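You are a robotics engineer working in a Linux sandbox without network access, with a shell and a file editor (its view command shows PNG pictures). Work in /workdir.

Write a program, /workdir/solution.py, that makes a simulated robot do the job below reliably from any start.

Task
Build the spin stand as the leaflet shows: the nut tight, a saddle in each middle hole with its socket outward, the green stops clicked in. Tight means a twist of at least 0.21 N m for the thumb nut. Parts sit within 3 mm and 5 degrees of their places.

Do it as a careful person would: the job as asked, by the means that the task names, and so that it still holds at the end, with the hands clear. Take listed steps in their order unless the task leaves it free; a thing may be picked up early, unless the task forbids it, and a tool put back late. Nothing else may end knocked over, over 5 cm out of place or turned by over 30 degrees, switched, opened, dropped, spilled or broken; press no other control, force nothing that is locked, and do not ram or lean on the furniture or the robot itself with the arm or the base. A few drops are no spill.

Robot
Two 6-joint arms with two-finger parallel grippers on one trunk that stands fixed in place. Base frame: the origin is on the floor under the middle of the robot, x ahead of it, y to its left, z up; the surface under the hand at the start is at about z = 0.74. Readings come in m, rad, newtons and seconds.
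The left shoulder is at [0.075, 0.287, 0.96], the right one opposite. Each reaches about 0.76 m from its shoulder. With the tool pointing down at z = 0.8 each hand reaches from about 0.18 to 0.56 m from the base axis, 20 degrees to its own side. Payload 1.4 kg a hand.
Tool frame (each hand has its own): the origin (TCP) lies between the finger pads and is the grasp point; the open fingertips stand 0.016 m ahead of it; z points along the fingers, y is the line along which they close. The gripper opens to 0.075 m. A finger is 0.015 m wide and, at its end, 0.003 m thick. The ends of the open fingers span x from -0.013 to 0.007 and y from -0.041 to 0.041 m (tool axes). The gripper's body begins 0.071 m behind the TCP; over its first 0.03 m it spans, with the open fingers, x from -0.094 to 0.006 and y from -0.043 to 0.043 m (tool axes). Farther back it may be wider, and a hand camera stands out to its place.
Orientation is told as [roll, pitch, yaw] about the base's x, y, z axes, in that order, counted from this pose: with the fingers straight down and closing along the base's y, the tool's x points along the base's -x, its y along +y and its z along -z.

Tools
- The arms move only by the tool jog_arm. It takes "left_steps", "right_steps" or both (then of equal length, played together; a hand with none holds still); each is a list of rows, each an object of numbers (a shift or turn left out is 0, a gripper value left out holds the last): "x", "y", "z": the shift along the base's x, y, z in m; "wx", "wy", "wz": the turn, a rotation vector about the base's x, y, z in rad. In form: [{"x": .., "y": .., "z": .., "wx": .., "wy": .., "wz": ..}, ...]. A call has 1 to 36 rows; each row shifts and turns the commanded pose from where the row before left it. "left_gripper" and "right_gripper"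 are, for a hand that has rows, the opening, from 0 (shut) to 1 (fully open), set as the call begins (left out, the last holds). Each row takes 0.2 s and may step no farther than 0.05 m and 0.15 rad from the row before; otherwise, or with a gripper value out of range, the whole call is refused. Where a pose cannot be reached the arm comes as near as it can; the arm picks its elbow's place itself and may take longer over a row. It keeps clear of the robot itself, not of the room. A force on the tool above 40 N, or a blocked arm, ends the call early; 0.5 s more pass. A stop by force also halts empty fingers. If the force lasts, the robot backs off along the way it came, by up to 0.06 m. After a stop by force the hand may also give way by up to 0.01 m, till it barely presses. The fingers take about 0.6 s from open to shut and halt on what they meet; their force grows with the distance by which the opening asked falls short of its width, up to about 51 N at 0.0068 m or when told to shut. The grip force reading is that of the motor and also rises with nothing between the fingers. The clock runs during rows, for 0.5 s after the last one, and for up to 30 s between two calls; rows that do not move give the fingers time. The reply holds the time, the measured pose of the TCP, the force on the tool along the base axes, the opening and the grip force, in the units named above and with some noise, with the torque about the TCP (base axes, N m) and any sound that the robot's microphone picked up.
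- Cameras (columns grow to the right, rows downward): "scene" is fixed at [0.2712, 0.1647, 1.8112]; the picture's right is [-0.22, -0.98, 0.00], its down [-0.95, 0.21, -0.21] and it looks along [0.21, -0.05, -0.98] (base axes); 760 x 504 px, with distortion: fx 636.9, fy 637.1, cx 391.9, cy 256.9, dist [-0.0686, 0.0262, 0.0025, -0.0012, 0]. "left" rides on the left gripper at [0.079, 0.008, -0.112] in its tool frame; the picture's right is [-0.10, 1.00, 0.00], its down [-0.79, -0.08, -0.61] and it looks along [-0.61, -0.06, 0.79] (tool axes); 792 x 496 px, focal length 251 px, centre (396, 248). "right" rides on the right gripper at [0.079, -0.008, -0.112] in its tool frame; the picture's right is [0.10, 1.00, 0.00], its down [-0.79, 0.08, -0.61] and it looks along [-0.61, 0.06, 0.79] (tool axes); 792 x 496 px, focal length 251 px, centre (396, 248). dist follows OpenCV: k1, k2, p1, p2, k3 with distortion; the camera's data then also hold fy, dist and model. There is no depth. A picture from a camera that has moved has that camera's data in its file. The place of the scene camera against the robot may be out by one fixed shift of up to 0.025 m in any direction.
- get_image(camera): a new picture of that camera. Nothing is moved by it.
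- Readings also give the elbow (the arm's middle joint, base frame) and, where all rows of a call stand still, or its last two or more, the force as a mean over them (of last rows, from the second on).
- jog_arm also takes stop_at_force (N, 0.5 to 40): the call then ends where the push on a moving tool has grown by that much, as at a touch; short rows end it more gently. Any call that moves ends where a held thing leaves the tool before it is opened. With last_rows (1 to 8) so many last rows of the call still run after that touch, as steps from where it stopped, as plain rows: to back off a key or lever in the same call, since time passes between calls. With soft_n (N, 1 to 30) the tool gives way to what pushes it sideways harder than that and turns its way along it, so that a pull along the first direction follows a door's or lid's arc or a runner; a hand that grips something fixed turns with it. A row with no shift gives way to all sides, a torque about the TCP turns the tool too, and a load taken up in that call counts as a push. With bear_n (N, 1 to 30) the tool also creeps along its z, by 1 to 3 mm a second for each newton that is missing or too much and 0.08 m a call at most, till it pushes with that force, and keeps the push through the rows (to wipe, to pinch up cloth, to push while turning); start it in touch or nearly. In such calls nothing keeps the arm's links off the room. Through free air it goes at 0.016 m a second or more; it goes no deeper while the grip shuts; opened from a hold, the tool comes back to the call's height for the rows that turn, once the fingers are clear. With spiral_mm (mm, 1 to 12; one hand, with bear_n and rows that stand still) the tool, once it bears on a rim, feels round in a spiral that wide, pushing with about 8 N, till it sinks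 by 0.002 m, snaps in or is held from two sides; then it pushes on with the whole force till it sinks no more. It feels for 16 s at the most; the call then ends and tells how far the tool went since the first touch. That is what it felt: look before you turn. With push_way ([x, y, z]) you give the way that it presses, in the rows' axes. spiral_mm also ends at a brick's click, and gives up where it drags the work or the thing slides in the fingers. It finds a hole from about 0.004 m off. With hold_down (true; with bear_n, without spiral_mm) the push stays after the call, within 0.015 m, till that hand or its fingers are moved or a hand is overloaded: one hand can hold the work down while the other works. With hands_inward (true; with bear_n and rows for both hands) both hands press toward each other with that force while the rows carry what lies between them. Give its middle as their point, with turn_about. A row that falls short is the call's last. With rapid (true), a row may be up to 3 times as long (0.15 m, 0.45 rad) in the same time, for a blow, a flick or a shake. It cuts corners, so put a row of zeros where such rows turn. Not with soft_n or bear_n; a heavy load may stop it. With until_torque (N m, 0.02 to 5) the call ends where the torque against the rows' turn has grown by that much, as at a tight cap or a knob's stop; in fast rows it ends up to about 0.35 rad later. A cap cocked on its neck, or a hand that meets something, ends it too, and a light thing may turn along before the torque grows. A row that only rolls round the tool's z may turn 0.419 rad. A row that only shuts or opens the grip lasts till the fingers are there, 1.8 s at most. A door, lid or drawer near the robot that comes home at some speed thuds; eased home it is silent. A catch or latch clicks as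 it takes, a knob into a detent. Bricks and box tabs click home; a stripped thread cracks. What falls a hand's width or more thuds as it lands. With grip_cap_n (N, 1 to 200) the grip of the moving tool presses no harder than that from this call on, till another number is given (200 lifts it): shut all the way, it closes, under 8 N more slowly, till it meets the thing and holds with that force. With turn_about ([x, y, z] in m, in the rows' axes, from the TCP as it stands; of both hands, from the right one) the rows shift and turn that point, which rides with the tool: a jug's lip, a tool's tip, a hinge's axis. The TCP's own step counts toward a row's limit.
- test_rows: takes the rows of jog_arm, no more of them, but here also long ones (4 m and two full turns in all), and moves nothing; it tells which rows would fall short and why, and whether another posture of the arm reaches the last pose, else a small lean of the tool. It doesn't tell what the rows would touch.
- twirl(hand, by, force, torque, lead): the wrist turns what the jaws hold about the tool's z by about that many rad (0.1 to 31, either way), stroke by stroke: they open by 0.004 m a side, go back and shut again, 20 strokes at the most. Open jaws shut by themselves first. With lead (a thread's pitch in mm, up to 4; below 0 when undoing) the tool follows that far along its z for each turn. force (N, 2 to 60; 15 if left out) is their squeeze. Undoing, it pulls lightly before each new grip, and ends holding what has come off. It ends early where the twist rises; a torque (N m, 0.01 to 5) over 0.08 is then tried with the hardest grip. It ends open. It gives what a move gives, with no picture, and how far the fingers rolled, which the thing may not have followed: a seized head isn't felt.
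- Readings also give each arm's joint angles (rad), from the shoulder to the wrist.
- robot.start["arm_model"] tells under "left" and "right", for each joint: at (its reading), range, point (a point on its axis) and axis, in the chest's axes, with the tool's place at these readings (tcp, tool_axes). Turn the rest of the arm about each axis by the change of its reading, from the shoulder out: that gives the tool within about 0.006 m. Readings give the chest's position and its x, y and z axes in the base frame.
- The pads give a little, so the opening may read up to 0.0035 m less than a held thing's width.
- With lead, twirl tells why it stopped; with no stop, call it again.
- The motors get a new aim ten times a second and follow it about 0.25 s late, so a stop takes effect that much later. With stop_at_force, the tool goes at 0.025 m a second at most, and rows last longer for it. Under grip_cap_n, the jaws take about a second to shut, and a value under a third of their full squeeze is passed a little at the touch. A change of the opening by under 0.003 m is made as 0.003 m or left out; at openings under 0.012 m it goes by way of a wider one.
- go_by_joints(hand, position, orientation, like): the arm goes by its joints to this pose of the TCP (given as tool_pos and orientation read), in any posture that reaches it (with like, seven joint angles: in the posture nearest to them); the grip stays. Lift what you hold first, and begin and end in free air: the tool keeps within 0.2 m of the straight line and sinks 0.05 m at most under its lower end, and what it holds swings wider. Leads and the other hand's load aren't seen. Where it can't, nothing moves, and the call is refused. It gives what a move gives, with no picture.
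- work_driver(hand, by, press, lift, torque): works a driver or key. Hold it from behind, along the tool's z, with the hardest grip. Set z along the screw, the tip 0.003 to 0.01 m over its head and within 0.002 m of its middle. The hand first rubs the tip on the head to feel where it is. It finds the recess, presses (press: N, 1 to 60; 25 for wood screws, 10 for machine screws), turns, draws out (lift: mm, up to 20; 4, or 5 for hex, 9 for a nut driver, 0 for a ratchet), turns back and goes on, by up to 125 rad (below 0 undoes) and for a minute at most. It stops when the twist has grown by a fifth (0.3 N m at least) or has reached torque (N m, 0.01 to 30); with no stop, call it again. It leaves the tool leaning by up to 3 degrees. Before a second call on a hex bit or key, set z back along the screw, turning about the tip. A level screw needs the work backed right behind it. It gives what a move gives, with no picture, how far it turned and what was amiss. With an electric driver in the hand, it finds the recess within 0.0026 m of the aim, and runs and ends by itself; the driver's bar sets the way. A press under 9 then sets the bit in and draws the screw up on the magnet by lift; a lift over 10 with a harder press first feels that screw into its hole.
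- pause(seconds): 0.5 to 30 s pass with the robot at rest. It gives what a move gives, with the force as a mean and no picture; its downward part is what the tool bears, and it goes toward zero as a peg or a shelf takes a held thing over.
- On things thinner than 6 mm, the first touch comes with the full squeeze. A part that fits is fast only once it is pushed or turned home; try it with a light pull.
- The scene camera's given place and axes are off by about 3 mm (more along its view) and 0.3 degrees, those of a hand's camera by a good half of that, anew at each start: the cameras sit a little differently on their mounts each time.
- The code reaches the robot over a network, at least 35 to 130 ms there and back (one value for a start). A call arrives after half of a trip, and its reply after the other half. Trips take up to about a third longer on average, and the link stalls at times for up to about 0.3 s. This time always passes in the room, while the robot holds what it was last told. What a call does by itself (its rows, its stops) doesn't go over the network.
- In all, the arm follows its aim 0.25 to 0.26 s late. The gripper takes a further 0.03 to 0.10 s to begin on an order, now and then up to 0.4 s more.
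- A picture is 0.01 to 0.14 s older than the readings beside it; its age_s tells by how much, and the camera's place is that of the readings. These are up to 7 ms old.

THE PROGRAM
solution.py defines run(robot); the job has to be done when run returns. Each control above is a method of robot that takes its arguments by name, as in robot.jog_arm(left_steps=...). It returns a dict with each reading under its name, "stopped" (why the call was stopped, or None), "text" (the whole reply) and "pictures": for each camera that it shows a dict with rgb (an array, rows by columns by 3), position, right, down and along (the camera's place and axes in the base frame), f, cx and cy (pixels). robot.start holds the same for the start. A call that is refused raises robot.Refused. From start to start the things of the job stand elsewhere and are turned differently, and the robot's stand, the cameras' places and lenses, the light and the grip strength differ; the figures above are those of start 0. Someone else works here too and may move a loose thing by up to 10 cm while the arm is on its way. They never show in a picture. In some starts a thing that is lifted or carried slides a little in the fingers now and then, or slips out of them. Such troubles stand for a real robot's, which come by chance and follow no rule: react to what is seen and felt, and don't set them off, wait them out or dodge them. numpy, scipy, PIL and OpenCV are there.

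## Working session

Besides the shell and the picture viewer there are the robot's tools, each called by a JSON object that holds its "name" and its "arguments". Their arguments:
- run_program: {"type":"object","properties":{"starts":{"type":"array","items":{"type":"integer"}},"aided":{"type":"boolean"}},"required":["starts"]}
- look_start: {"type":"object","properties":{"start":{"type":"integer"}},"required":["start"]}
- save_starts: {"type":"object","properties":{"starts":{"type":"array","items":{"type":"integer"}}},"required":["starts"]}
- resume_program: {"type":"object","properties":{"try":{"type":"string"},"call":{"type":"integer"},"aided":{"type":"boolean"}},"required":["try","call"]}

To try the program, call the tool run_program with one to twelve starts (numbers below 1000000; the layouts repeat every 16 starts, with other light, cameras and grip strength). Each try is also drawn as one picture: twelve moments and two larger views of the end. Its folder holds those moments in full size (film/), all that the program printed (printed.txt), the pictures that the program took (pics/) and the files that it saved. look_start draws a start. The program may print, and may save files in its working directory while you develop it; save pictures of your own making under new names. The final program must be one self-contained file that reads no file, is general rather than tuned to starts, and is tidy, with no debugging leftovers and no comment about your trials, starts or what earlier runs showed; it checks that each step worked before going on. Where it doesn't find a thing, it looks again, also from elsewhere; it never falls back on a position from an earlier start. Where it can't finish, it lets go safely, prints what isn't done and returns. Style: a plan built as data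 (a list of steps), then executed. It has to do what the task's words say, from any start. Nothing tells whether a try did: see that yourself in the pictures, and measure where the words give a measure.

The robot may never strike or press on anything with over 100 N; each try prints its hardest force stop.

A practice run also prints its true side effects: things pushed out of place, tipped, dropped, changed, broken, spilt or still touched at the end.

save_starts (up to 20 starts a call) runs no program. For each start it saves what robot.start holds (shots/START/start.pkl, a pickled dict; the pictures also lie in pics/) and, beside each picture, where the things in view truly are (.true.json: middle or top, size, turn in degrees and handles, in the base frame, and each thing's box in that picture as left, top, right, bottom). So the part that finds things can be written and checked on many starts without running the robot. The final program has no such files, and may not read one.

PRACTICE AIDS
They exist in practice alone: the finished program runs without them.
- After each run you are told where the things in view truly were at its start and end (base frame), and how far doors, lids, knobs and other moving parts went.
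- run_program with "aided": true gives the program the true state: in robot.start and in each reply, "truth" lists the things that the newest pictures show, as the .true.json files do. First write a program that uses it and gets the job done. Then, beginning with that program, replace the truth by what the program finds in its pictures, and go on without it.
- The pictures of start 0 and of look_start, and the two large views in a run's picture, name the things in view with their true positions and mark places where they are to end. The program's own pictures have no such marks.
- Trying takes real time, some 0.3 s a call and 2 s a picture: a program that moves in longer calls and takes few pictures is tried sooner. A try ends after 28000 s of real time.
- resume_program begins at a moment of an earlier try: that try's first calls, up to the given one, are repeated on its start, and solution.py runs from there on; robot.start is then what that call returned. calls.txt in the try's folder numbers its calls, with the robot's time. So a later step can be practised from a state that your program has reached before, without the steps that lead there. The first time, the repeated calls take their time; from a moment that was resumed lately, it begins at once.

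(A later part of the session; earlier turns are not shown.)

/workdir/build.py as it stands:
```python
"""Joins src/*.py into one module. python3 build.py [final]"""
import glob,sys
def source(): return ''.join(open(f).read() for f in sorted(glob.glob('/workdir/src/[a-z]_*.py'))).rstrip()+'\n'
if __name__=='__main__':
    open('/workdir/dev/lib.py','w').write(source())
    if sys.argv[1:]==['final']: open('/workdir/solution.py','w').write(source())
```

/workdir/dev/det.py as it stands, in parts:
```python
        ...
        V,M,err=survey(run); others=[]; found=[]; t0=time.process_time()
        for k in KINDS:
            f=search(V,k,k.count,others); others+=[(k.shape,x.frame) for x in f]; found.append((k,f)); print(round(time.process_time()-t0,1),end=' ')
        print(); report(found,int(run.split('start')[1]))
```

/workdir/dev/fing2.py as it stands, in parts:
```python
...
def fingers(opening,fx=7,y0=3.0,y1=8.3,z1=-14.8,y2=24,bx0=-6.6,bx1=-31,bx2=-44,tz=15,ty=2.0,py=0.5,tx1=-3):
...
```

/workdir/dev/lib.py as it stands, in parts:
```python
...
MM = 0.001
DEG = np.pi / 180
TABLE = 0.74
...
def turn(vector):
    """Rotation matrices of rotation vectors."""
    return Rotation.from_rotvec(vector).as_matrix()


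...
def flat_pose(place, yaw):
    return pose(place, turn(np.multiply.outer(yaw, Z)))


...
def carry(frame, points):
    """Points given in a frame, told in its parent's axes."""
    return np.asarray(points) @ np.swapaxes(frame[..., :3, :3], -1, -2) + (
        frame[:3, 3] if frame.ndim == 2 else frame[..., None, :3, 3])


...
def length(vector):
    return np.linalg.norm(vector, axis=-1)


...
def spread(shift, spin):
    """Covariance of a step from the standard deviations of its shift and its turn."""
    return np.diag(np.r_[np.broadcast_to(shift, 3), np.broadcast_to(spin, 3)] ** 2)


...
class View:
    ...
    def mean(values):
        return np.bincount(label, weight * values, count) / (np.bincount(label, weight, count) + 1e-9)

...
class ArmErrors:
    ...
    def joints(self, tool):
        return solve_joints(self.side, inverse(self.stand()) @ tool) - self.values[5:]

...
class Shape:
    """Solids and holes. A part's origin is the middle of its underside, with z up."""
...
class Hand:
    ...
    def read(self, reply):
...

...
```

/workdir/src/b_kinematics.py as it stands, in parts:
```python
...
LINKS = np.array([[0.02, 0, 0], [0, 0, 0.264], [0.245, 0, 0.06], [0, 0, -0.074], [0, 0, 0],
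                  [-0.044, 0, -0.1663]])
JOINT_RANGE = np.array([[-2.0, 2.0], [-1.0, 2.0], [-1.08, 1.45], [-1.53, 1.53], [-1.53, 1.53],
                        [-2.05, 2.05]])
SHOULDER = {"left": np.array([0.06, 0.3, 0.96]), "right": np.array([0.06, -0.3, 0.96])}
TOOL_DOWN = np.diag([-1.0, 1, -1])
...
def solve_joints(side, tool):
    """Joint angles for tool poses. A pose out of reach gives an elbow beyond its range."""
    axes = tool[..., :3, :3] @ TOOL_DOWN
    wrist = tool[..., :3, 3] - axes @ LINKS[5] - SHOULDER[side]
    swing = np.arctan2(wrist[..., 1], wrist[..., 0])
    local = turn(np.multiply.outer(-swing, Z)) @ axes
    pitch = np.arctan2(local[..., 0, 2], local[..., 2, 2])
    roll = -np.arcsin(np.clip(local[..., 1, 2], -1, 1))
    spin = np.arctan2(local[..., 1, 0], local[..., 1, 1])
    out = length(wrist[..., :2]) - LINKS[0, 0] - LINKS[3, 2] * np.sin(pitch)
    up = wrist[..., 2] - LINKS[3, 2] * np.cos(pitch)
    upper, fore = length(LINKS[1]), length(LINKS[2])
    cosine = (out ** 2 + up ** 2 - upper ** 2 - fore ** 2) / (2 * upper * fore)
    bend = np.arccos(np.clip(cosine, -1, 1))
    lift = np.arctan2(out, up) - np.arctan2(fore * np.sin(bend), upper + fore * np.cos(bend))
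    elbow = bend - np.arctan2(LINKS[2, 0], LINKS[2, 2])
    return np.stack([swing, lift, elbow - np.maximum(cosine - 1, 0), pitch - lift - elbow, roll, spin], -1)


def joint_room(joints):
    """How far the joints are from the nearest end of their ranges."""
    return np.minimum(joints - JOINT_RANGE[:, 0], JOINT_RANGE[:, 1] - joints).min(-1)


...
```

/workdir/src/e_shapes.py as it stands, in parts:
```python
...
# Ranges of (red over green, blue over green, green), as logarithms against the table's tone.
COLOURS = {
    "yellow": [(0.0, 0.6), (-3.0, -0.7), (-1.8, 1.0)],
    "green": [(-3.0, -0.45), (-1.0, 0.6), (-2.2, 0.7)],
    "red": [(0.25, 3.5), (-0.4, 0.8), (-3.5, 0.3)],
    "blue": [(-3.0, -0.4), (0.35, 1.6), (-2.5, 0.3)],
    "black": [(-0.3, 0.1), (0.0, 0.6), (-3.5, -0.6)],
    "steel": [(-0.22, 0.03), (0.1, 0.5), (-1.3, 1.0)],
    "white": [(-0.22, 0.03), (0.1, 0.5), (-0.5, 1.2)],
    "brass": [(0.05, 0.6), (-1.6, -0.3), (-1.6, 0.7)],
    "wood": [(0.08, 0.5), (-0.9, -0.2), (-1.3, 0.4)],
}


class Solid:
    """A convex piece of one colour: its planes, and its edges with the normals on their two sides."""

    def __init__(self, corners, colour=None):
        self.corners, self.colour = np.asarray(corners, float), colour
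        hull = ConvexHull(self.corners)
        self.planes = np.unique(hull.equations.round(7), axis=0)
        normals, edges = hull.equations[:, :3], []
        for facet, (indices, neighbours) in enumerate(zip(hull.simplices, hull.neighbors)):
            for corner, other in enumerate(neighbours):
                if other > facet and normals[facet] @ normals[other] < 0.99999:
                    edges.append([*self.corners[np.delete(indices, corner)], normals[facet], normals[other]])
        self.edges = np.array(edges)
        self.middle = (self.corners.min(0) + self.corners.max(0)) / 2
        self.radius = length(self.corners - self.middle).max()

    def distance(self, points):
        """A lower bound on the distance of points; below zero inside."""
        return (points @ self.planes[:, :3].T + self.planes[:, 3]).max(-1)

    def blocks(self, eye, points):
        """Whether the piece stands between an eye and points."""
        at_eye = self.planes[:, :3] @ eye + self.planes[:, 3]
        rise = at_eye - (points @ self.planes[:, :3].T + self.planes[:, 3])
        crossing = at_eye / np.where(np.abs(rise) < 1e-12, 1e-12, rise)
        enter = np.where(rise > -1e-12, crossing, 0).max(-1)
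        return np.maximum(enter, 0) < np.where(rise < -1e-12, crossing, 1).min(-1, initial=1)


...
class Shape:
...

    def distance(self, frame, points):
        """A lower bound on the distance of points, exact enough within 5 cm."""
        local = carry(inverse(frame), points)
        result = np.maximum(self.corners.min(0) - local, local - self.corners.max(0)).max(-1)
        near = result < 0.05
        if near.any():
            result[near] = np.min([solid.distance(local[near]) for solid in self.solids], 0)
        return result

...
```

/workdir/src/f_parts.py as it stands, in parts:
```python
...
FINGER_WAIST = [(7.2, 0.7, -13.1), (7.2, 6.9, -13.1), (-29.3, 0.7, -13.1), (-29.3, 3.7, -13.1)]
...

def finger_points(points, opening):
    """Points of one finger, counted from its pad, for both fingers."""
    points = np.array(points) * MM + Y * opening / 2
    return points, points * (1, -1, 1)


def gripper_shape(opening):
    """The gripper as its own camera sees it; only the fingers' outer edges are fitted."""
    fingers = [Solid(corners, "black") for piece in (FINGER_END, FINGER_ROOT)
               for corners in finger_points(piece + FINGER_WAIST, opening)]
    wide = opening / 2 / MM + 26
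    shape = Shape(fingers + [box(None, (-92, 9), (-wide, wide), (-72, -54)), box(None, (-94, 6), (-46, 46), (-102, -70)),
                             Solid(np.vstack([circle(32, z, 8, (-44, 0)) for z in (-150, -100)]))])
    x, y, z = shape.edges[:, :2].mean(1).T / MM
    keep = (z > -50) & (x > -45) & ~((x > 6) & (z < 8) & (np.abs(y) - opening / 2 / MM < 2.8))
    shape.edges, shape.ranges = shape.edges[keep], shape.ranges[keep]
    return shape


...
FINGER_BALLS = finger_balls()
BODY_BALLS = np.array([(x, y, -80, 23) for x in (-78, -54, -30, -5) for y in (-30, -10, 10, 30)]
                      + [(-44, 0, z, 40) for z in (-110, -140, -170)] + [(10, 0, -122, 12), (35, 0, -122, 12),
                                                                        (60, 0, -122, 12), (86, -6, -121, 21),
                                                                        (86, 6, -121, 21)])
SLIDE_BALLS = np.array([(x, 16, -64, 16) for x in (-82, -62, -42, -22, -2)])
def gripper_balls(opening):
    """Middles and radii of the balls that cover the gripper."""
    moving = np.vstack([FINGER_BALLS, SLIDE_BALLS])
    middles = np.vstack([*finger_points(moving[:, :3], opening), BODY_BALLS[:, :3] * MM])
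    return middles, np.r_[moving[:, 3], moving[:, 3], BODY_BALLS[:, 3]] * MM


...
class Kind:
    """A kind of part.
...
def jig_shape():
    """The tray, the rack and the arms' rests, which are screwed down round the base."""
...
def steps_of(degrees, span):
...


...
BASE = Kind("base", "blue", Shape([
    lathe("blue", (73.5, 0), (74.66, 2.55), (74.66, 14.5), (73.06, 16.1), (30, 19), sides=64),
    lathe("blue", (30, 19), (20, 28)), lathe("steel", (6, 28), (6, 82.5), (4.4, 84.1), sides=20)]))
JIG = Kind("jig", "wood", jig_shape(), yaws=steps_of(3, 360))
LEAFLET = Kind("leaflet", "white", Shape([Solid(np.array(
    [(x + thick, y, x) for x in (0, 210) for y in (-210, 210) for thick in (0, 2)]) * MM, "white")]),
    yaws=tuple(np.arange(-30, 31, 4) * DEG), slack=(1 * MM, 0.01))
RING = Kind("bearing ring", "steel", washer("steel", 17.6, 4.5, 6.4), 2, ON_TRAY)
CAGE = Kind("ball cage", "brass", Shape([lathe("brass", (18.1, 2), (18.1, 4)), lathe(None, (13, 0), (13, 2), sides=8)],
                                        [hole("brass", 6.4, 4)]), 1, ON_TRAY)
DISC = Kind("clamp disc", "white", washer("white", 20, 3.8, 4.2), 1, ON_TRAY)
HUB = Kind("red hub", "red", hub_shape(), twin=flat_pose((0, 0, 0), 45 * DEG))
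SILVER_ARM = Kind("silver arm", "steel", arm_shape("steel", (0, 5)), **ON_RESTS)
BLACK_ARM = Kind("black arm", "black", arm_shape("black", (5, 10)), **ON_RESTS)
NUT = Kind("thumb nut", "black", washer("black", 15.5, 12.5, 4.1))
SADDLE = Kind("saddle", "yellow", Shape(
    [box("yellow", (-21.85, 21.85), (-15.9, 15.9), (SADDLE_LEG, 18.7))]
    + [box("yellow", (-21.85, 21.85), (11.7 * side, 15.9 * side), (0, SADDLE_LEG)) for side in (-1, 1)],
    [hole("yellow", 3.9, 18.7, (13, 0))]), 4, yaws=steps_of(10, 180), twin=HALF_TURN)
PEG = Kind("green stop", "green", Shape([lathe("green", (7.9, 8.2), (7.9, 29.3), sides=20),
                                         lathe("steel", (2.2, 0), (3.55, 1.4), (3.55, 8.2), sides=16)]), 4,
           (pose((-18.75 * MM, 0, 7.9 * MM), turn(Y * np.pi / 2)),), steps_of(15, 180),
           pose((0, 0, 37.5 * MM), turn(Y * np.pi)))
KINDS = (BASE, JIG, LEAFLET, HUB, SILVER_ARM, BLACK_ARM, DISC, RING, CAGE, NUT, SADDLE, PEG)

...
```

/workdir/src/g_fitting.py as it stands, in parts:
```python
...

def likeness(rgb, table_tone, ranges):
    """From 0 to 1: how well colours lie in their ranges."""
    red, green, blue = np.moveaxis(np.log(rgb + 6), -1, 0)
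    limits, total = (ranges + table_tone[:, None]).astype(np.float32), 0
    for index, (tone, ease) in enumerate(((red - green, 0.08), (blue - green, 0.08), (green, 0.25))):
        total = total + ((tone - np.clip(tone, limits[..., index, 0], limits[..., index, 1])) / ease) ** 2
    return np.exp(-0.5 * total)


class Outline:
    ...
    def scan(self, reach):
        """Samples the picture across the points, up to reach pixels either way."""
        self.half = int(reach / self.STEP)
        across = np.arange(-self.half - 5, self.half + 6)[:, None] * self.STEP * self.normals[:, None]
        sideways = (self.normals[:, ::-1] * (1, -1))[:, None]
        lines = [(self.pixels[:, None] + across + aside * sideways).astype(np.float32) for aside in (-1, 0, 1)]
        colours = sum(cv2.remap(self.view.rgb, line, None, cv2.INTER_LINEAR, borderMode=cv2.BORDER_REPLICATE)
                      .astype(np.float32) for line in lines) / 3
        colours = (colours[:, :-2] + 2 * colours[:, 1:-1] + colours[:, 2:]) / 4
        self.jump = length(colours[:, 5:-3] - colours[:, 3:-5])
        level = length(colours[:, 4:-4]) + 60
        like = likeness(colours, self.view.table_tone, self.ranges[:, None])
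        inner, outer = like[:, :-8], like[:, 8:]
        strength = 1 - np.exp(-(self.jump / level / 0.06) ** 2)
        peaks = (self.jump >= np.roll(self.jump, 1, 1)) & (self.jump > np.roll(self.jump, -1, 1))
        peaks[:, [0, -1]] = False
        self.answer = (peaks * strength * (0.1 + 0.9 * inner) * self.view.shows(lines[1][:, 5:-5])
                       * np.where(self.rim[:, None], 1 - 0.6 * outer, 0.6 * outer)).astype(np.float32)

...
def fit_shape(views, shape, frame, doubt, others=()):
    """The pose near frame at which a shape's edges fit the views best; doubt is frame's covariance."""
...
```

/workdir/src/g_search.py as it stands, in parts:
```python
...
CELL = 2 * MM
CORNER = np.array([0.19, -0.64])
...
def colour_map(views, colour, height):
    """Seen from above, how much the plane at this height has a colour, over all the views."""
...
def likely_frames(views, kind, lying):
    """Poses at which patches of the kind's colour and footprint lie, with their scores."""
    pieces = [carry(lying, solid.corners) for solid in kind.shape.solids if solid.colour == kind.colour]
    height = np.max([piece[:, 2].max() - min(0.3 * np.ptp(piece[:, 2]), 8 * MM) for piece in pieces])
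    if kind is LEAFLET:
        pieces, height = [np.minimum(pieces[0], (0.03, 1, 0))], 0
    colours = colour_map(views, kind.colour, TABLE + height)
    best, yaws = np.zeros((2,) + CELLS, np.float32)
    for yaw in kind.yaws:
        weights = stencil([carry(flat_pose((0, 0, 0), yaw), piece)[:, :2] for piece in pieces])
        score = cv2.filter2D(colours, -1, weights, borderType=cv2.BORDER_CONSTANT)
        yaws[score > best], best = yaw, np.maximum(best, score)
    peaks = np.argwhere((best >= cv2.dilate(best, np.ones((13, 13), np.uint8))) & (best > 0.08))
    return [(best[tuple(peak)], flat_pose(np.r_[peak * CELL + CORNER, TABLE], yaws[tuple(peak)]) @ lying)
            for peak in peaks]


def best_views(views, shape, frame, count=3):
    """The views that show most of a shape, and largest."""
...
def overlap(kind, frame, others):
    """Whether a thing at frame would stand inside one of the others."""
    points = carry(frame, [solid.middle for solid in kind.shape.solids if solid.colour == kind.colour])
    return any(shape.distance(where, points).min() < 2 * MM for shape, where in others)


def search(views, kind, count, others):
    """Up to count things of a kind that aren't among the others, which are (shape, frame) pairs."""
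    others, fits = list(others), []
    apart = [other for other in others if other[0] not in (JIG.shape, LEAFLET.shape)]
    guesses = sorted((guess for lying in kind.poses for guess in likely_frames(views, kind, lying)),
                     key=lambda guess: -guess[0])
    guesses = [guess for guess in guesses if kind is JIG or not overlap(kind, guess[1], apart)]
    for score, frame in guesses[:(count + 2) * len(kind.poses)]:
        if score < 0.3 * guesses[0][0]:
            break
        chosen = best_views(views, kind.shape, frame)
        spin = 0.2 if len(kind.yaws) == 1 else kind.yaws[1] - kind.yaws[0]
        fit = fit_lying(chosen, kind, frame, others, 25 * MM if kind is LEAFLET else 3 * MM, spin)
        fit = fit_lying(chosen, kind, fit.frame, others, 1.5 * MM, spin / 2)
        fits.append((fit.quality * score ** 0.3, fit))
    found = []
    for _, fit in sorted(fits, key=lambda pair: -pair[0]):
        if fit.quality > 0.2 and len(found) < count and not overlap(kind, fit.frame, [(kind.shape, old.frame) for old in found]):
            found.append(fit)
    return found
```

View /workdir/tmp/a.png

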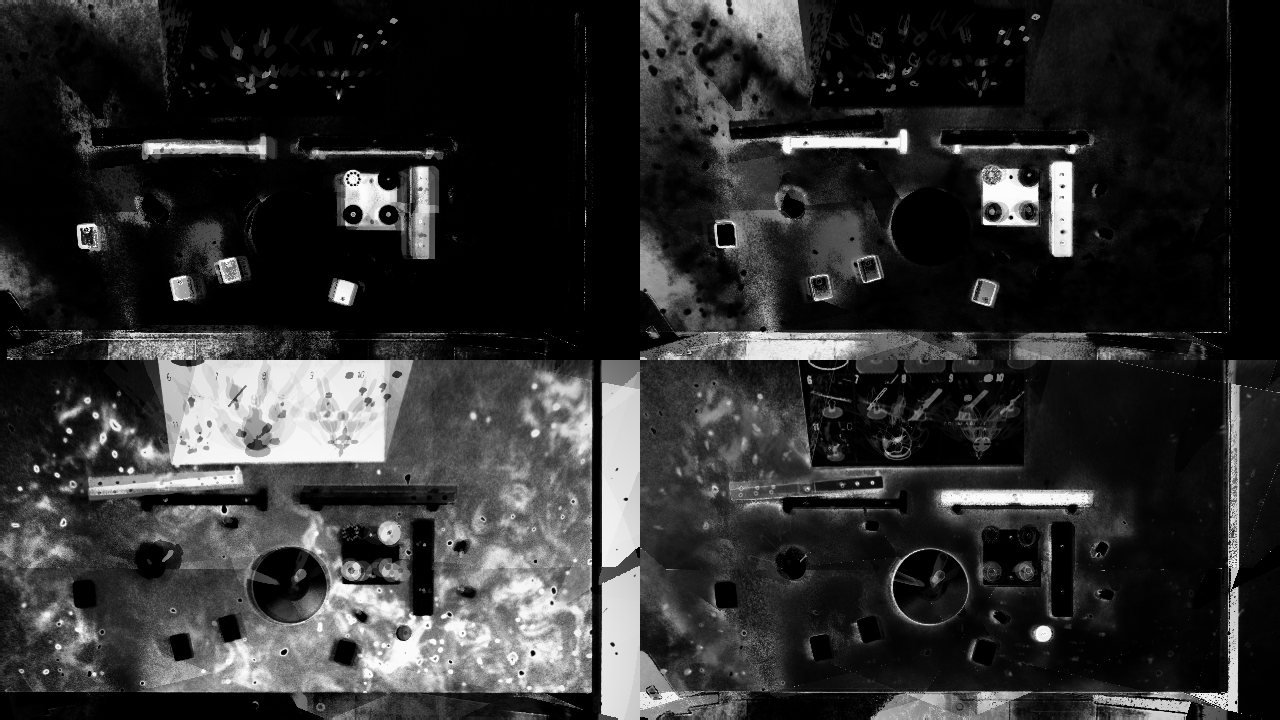

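```bash
cd /workdir; python3 - <<'E'
def sub(f,a,b,n=1):
    s=open(f).read(); assert a in s,(f,a); open(f,'w').write(s.replace(a,b,n))
s=open('src/e_shapes.py').read(); a=s.index('COLOURS = {'); b=s.index('class Solid')
open('src/e_shapes.py','w').write(s[:a]+'''COLOURS = {
    "yellow": [(-0.05, 0.6), (-3.0, -0.7), (-1.8, 1.0)],
    "green": [(-3.0, -0.4), (-1.0, 0.6), (-2.2, 0.7)],
    "red": [(0.25, 3.5), (-0.45, 0.8), (-3.5, 0.3)],
    "blue": [(-3.0, -0.35), (0.33, 1.6), (-2.5, 0.3)],
    "black": [(-0.3, 0.1), (0.0, 0.6), (-3.5, -0.65)],
    "steel": [(-0.25, 0.0), (0.11, 0.5), (-1.0, 1.0)],
    "white": [(-0.25, -0.02), (0.12, 0.5), (-0.1, 1.2)],
    "brass": [(0.05, 0.6), (-1.6, -0.45), (-1.6, 0.7)],
    "wood": [(0.1, 0.5), (-0.9, -0.2), (-1.3, 0.4)],
}


'''+s[b:])
sub('src/g_fitting.py','((red - green, 0.08), (blue - green, 0.08), (green, 0.25))','((red - green, 0.05), (blue - green, 0.05), (green, 0.25))')
sub('src/g_search.py','cv2.BORDER_CONSTANT','cv2.BORDER_REPLICATE')
sub('src/f_parts.py','KINDS = (BASE, JIG, LEAFLET, HUB, SILVER_ARM, BLACK_ARM, DISC, RING, CAGE, NUT, SADDLE, PEG)','PARTS = (HUB, SADDLE, PEG, SILVER_ARM, BLACK_ARM, DISC, RING, CAGE, NUT)')
sub('src/f_parts.py',', jig_shape(), yaws=steps_of(3, 360))',', jig_shape())')
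sub('src/g_search.py','''    guesses = [guess for guess in guesses if kind is JIG or not overlap(kind, guess[1], apart)]''','''    guesses = [guess for guess in guesses if not overlap(kind, guess[1], others)]''')
sub('src/g_search.py','''    others, fits = list(others), []
    apart = [other for other in others if other[0] not in (JIG.shape, LEAFLET.shape)]
''','''    fits = []
''')
sub('src/g_search.py','''    points = carry(frame, [solid.middle for solid in kind.shape.solids if solid.colour == kind.colour])
    return any(shape.distance(where, points).min() < 2 * MM for shape, where in others)
''','''    points = carry(frame, kind.shape.inside(kind.colour))
    return any((shape.distance(where, points) < 1 * MM).mean() > 0.3 for shape, where in others)


def find_jig(views, base):
    """The jig, which stands round the base, turned to where the wood is."""
    frames = flat_pose(base[:3, 3], np.array(steps_of(2, 360)))
    cells = (carry(frames, JIG.shape.inside("wood"))[..., :2] - CORNER) / CELL
    wood = cv2.remap(colour_map(views, "wood", TABLE + 8 * MM), cells[..., ::-1].astype(np.float32), None, cv2.INTER_LINEAR)
    frame = frames[wood.sum(-1).argmax()]
    return fit_shape(best_views(views, JIG.shape, frame, 4), JIG.shape, frame, spread((MM, MM, 0.2 * MM), (0, 0, 0.03)))
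''')
sub('src/e_shapes.py','''    def distance(self, frame, points):
        """A lower bound on the distance of points, exact''','''    def inside(self, colour):
        """Points well inside the solids of a colour."""
        return np.vstack([0.35 * solid.middle + 0.65 * solid.corners for solid in self.solids if solid.colour == colour])

    def distance(self, frame, points):
        """A lower bound on the distance of points, exact''')
# faster inverse kinematics, camera against forearm
sub('src/b_kinematics.py','''    local = turn(np.multiply.outer(-swing, Z)) @ axes
    pitch = np.arctan2(local[..., 0, 2], local[..., 2, 2])
    roll = -np.arcsin(np.clip(local[..., 1, 2], -1, 1))
    spin = np.arctan2(local[..., 1, 0], local[..., 1, 1])
''','''    cos, sin = np.cos(swing)[..., None], np.sin(swing)[..., None]
    ahead, aside = cos * axes[..., 0, :] + sin * axes[..., 1, :], cos * axes[..., 1, :] - sin * axes[..., 0, :]
    pitch = np.arctan2(ahead[..., 2], axes[..., 2, 2])
    roll = -np.arcsin(np.clip(aside[..., 2], -1, 1))
    spin = np.arctan2(aside[..., 0], aside[..., 1])
''')
sub('src/b_kinematics.py','''    """How far the joints are from the nearest end of their ranges."""
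    return np.minimum(joints - JOINT_RANGE[:, 0], JOINT_RANGE[:, 1] - joints).min(-1)
''','''    """How far the joints may turn till one's range ends or the camera comes near the forearm."""
    pitch, roll, spin = np.moveaxis(joints[..., 3:], -1, 0)
    x, y = CAMERA_ON_WRIST[0] * np.cos(spin), CAMERA_ON_WRIST[0] * np.sin(spin)
    y, z = y * np.cos(roll) - CAMERA_ON_WRIST[2] * np.sin(roll), y * np.sin(roll) + CAMERA_ON_WRIST[2] * np.cos(roll)
    z = z + LINKS[3, 2]
    camera = np.stack([x * np.cos(pitch) + z * np.sin(pitch), y, z * np.cos(pitch) - x * np.sin(pitch)], -1)
    nearest = np.clip(camera @ LINKS[2] / (LINKS[2] @ LINKS[2]), -1, 0)[..., None] * LINKS[2]
    return np.minimum(np.minimum(joints - JOINT_RANGE[:, 0], JOINT_RANGE[:, 1] - joints).min(-1),
                      (length(camera - nearest) - 0.055) / 0.12)
''')
sub('src/b_kinematics.py','SHOULDER = {','CAMERA_ON_WRIST = np.array([-0.13, 0, -0.045])\nSHOULDER = {')
sub('src/f_parts.py','''    """Middles and radii of the balls that cover the gripper."""
    moving = np.vstack([FINGER_BALLS, SLIDE_BALLS])
    middles = np.vstack([*finger_points(moving[:, :3], opening), BODY_BALLS[:, :3] * MM])
    return middles, np.r_[moving[:, 3], moving[:, 3], BODY_BALLS[:, 3]] * MM
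''','''    """Middles and radii of the balls that cover the gripper, at one or several openings."""
    moving = np.vstack([FINGER_BALLS, SLIDE_BALLS])
    balls = np.vstack([moving, moving * (1, -1, 1, 1), BODY_BALLS]) * MM
    ways = np.repeat([Y / 2, -Y / 2, 0 * Y], [len(moving), len(moving), len(BODY_BALLS)], 0)
    return balls[:, :3] + np.multiply.outer(opening, ways), balls[:, 3]
''')
sub('src/f_parts.py','''def finger_points(points, opening):
    """Points of one finger, counted from its pad, for both fingers."""
    points = np.array(points) * MM + Y * opening / 2
    return points, points * (1, -1, 1)


''','')
sub('src/f_parts.py','''    fingers = [Solid(corners, "black") for piece in (FINGER_END, FINGER_ROOT)
               for corners in finger_points(piece + FINGER_WAIST, opening)]
''','''    fingers = [Solid((np.array(piece + FINGER_WAIST) * MM + Y * opening / 2) * (1, side, 1), "black")
               for piece in (FINGER_END, FINGER_ROOT) for side in (-1, 1)]
''')
sub('dev/det.py','''        for k in KINDS:
            f=search(V,k,k.count,others);''','''        for k in (BASE,JIG,LEAFLET)+PARTS:
            f=[find_jig(V,others[0][1])] if k is JIG else search(V,k,k.count,others);''')
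E
cat > dev/ed.py <<'E'
def sub(f,a,b,n=1):
    f='/workdir/src/'+f if '/' not in f else f
    s=open(f).read(); assert a in s,(f,a); open(f,'w').write(s.replace(a,b,n))
def between(f,a,b,new):
    f='/workdir/src/'+f if '/' not in f else f
    s=open(f).read(); i=s.index(a); j=s.index(b,i+1) if b else len(s); open(f,'w').write(s[:i]+new+s[j:])
E
python3 build.py; cd dev; python3 det.py 007_start1 008_start0 007_start2
```

```text
0.3 0.6 1.5 1.8 2.6 3.2 4.9 6.3 7.0 7.9 8.5 8.9 
base          q0.58 [0.462  0.1585 0.7399] y-1.8
jig           q0.40 [0.4638 0.1569 0.74  ] y-0.2
leaflet       q0.41 [0.715  0.1215 0.7456] y2.2
red hub       q0.67 d[4 0 1] y-90
saddle        q0.83 d[ 6 -1  1] y-1 q0.78 d[5 0 1] y0 q0.74 d[6 1 1] y-0 q0.55 d[ 2 -2  1] y0
green stop    q0.70 d[ 2 -3  0] y-180 q0.66 d[ 4 -5  0] y-177 q0.67 d[12  0  0] y0 q0.65 d[ 4 -1  0] y-180
silver arm    q0.45 d[ 7 -1  1] y-180
black arm     q0.74 d[ 4 -3  1] y179
clamp disc    q0.79 d[ 4 -4  0] y90
bearing ring  q0.90 d[264 -34 -18] y92 q0.47 d[247 286 -18] y95
ball cage     q0.46 d[-40 464 -19] y84
thumb nut     q0.62 d[ 3 -4  0] y9
0.3 0.5 1.2 1.9 2.6 3.3 4.5 5.7 6.3 7.2 7.7 8.0 
base          q0.49 [0.455  0.0585 0.7399] y1.0
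jig           q0.42 [0.4562 0.0574 0.7404] y-0.1
leaflet       q0.61 [0.7008 0.0809 0.7452] y0.5
red hub       q0.53 d[-2  1  0] y180
saddle        q0.73 d[-4  0  1] y-0 q0.74 d[-2  2  0] y-0 q0.71 d[-3  0  1] y-0 q0.51 d[-4 -2  1] y-0
green stop    q0.72 d[-3 -4  0] y180 q0.68 d[-3 -4  0] y179 q0.66 d[-3 -1  0] y180 q0.65 d[-2  0 -1] y-180
silver arm    q0.69 d[  64 -282   -6] y-5
black arm     q0.66 d[-2 -3  0] y-180
clamp disc    q0.65 d[-2 -3  0] y90
bearing ring  q0.53 d[-3 -3  1] y106 q0.32 d[236 347 -18] y90
ball cage     q0.46 d[-211  344  -19] y80
thumb nut     q0.70 d[-3 -3  0] y-51
0.3 0.5 1.3 1.5 2.2 2.8 4.2 5.4 6.1 7.1 7.6 8.0 
base          q0.60 [0.4607 0.1619 0.7401] y-0.2
jig           q0.56 [0.462  0.1603 0.7406] y0.2
leaflet       q0.36 [0.7201 0.1671 0.7455] y4.0
red hub       q0.74 d[2 2 1] y-0
saddle        q0.93 d[3 3 0] y-0 q0.90 d[3 3 1] y0 q0.79 d[2 2 1] y0 q0.75 d[3 4 0] y0
green stop    q0.81 d[5 2 0] y180 q0.74 d[4 2 0] y-179 q0.72 d[3 1 0] y-180 q0.70 d[3 0 0] y-179
silver arm    q0.80 d[ 100 -107   -7] y-176
black arm     q0.79 d[5 0 0] y-179
clamp disc    q0.78 d[5 1 0] y91
bearing ring  q0.78 d[245 322 -18] y89 q0.23 d[143 247   0] y90
ball cage     q0.47 d[-120  447  -19] y88
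thumb nut     q0.56 d[3 0 1] y65
```

```bash
cd /workdir/dev; python3 - <<'E'
from ed import *
between('f_parts.py','LEAFLET = Kind','RING = Kind','''LEAFLET = Kind("leaflet", "white", Shape([
    Solid(np.array([(x + thick, y, x + 5) for x in (0, 210) for y in (-210, 210) for thick in (0, 2)]) * MM, "white"),
    Solid(np.array([(x, y, z) for x, z in ((3, 0), (3, 4), (210, 0), (210, 211)) for y in (-208, 208)]) * MM)]),
    yaws=tuple(np.arange(-30, 31, 4) * DEG), slack=(1 * MM, 0.01))
''')
sub('f_parts.py','PARTS = (HUB, SADDLE, PEG, SILVER_ARM, BLACK_ARM, DISC','PARTS = (HUB, SILVER_ARM, BLACK_ARM, SADDLE, PEG, DISC')
sub('g_search.py','''    """Whether a thing at frame would stand inside one of the others."""
    points = carry(frame, kind.shape.inside(kind.colour))
    return any((shape.distance(where, points) < 1 * MM).mean() > 0.3 for shape, where in others)
''','''    """Whether a thing at frame would lie inside one of the others, or just under it."""
    points = carry(frame, kind.shape.inside(kind.colour)) + np.multiply.outer((0, 6 * MM, 12 * MM), Z)[:, None]
    return any((shape.distance(where, points) < 0).any(0).mean() > 0.3 for shape, where in others)
''')
sub('g_fitting.py','def likeness(rgb, table_tone, ranges):','def likeness(rgb, table_tone, ranges, ease=0.05):')
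sub('g_fitting.py','''    for index, (tone, ease) in enumerate(((red - green, 0.05), (blue - green, 0.05), (green, 0.25))):
        total = total + ((tone - np.clip(tone, limits[..., index, 0], limits[..., index, 1])) / ease) ** 2''','''    for index, (tone, width) in enumerate(((red - green, ease), (blue - green, ease), (green, 0.25))):
        total = total + ((tone - np.clip(tone, limits[..., index, 0], limits[..., index, 1])) / width) ** 2''')
sub('g_fitting.py','self.ranges[:, None])','self.ranges[:, None], 0.07)')
E
cd ..; python3 build.py; cd dev; python3 det.py 007_start1 008_start0 007_start2
```

```text
0.3 0.6 1.4 1.8 3.2 4.4 5.2 5.9 6.7 7.6 8.3 8.6 
base          q0.59 [0.462  0.1585 0.7399] y-2.1
jig           q0.42 [0.4631 0.1569 0.7403] y-0.3
leaflet       q0.44 [0.7152 0.1214 0.7407] y1.8
red hub       q0.67 d[4 0 1] y-90
silver arm    q0.54 d[ 7 -1  0] y-180
black arm     q0.75 d[ 4 -3  1] y179
saddle        q0.83 d[ 6 -1  1] y-1 q0.78 d[5 0 1] y0 q0.75 d[6 1 1] y-0 q0.57 d[ 2 -2  1] y0
green stop    q0.77 d[ 5 -4  0] y180 q0.70 d[ 2 -3  0] y-180 q0.67 d[ 4 -5  0] y-177 q0.66 d[ 4 -1  0] y-180
clamp disc    q0.80 d[ 4 -4  0] y90
bearing ring  q0.64 d[ 3 -3  1] y87 q0.60 d[ 4 -3  1] y91
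ball cage     q0.66 d[ 5 -3 -1] y87
thumb nut     q0.64 d[ 3 -4  0] y8
0.3 0.5 1.3 2.0 3.2 4.4 5.2 5.9 6.7 7.6 8.4 8.8 
base          q0.51 [0.455  0.0585 0.7399] y-0.1
jig           q0.43 [0.4563 0.0574 0.7404] y-0.1
leaflet       q0.54 [0.7007 0.0809 0.7403] y0.7
red hub       q0.53 d[-2  1  0] y180
silver arm    q0.70 d[  64 -282   -6] y-5
black arm     q0.68 d[-2 -3  0] y-180
saddle        q0.74 d[-2  2  0] y-0 q0.73 d[-4  0  1] y-0 q0.72 d[-3  0  1] y-0 q0.54 d[-4 -2  1] y0
green stop    q0.75 d[-3 -4  0] y180 q0.69 d[-3 -4  0] y179 q0.67 d[-3 -1  0] y180 q0.66 d[-2  0 -1] y-179
clamp disc    q0.65 d[-2 -3  0] y90
bearing ring  q0.60 d[-3 -2  1] y84 q0.55 d[-3 -3  1] y104
ball cage     q0.61 d[-2 -2 -1] y95
thumb nut     q0.72 d[-3 -3  0] y-53
0.2 0.5 1.3 1.6 3.0 4.1 4.9 5.7 6.3 7.2 7.9 8.2 
base          q0.59 [0.4607 0.1619 0.7401] y-1.0
jig           q0.57 [0.462  0.1603 0.7406] y0.2
leaflet       q0.40 [0.7204 0.1695 0.7401] y3.5
red hub       q0.75 d[2 2 1] y-0
silver arm    q0.79 d[ 100 -107   -7] y-176
black arm     q0.82 d[5 0 0] y-179
saddle        q0.93 d[3 3 0] y-0 q0.90 d[3 3 1] y0 q0.80 d[2 2 1] y0 q0.75 d[3 4 0] y0
green stop    q0.81 d[5 2 0] y180 q0.76 d[4 2 0] y-179 q0.72 d[3 1 0] y-180 q0.71 d[3 0 0] y-179
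clamp disc    q0.80 d[5 1 0] y90
bearing ring  q0.63 d[4 0 0] y85 q0.61 d[4 1 1] y91
ball cage     q0.71 d[ 5  1 -1] y92
thumb nut     q0.64 d[3 0 1] y65
```

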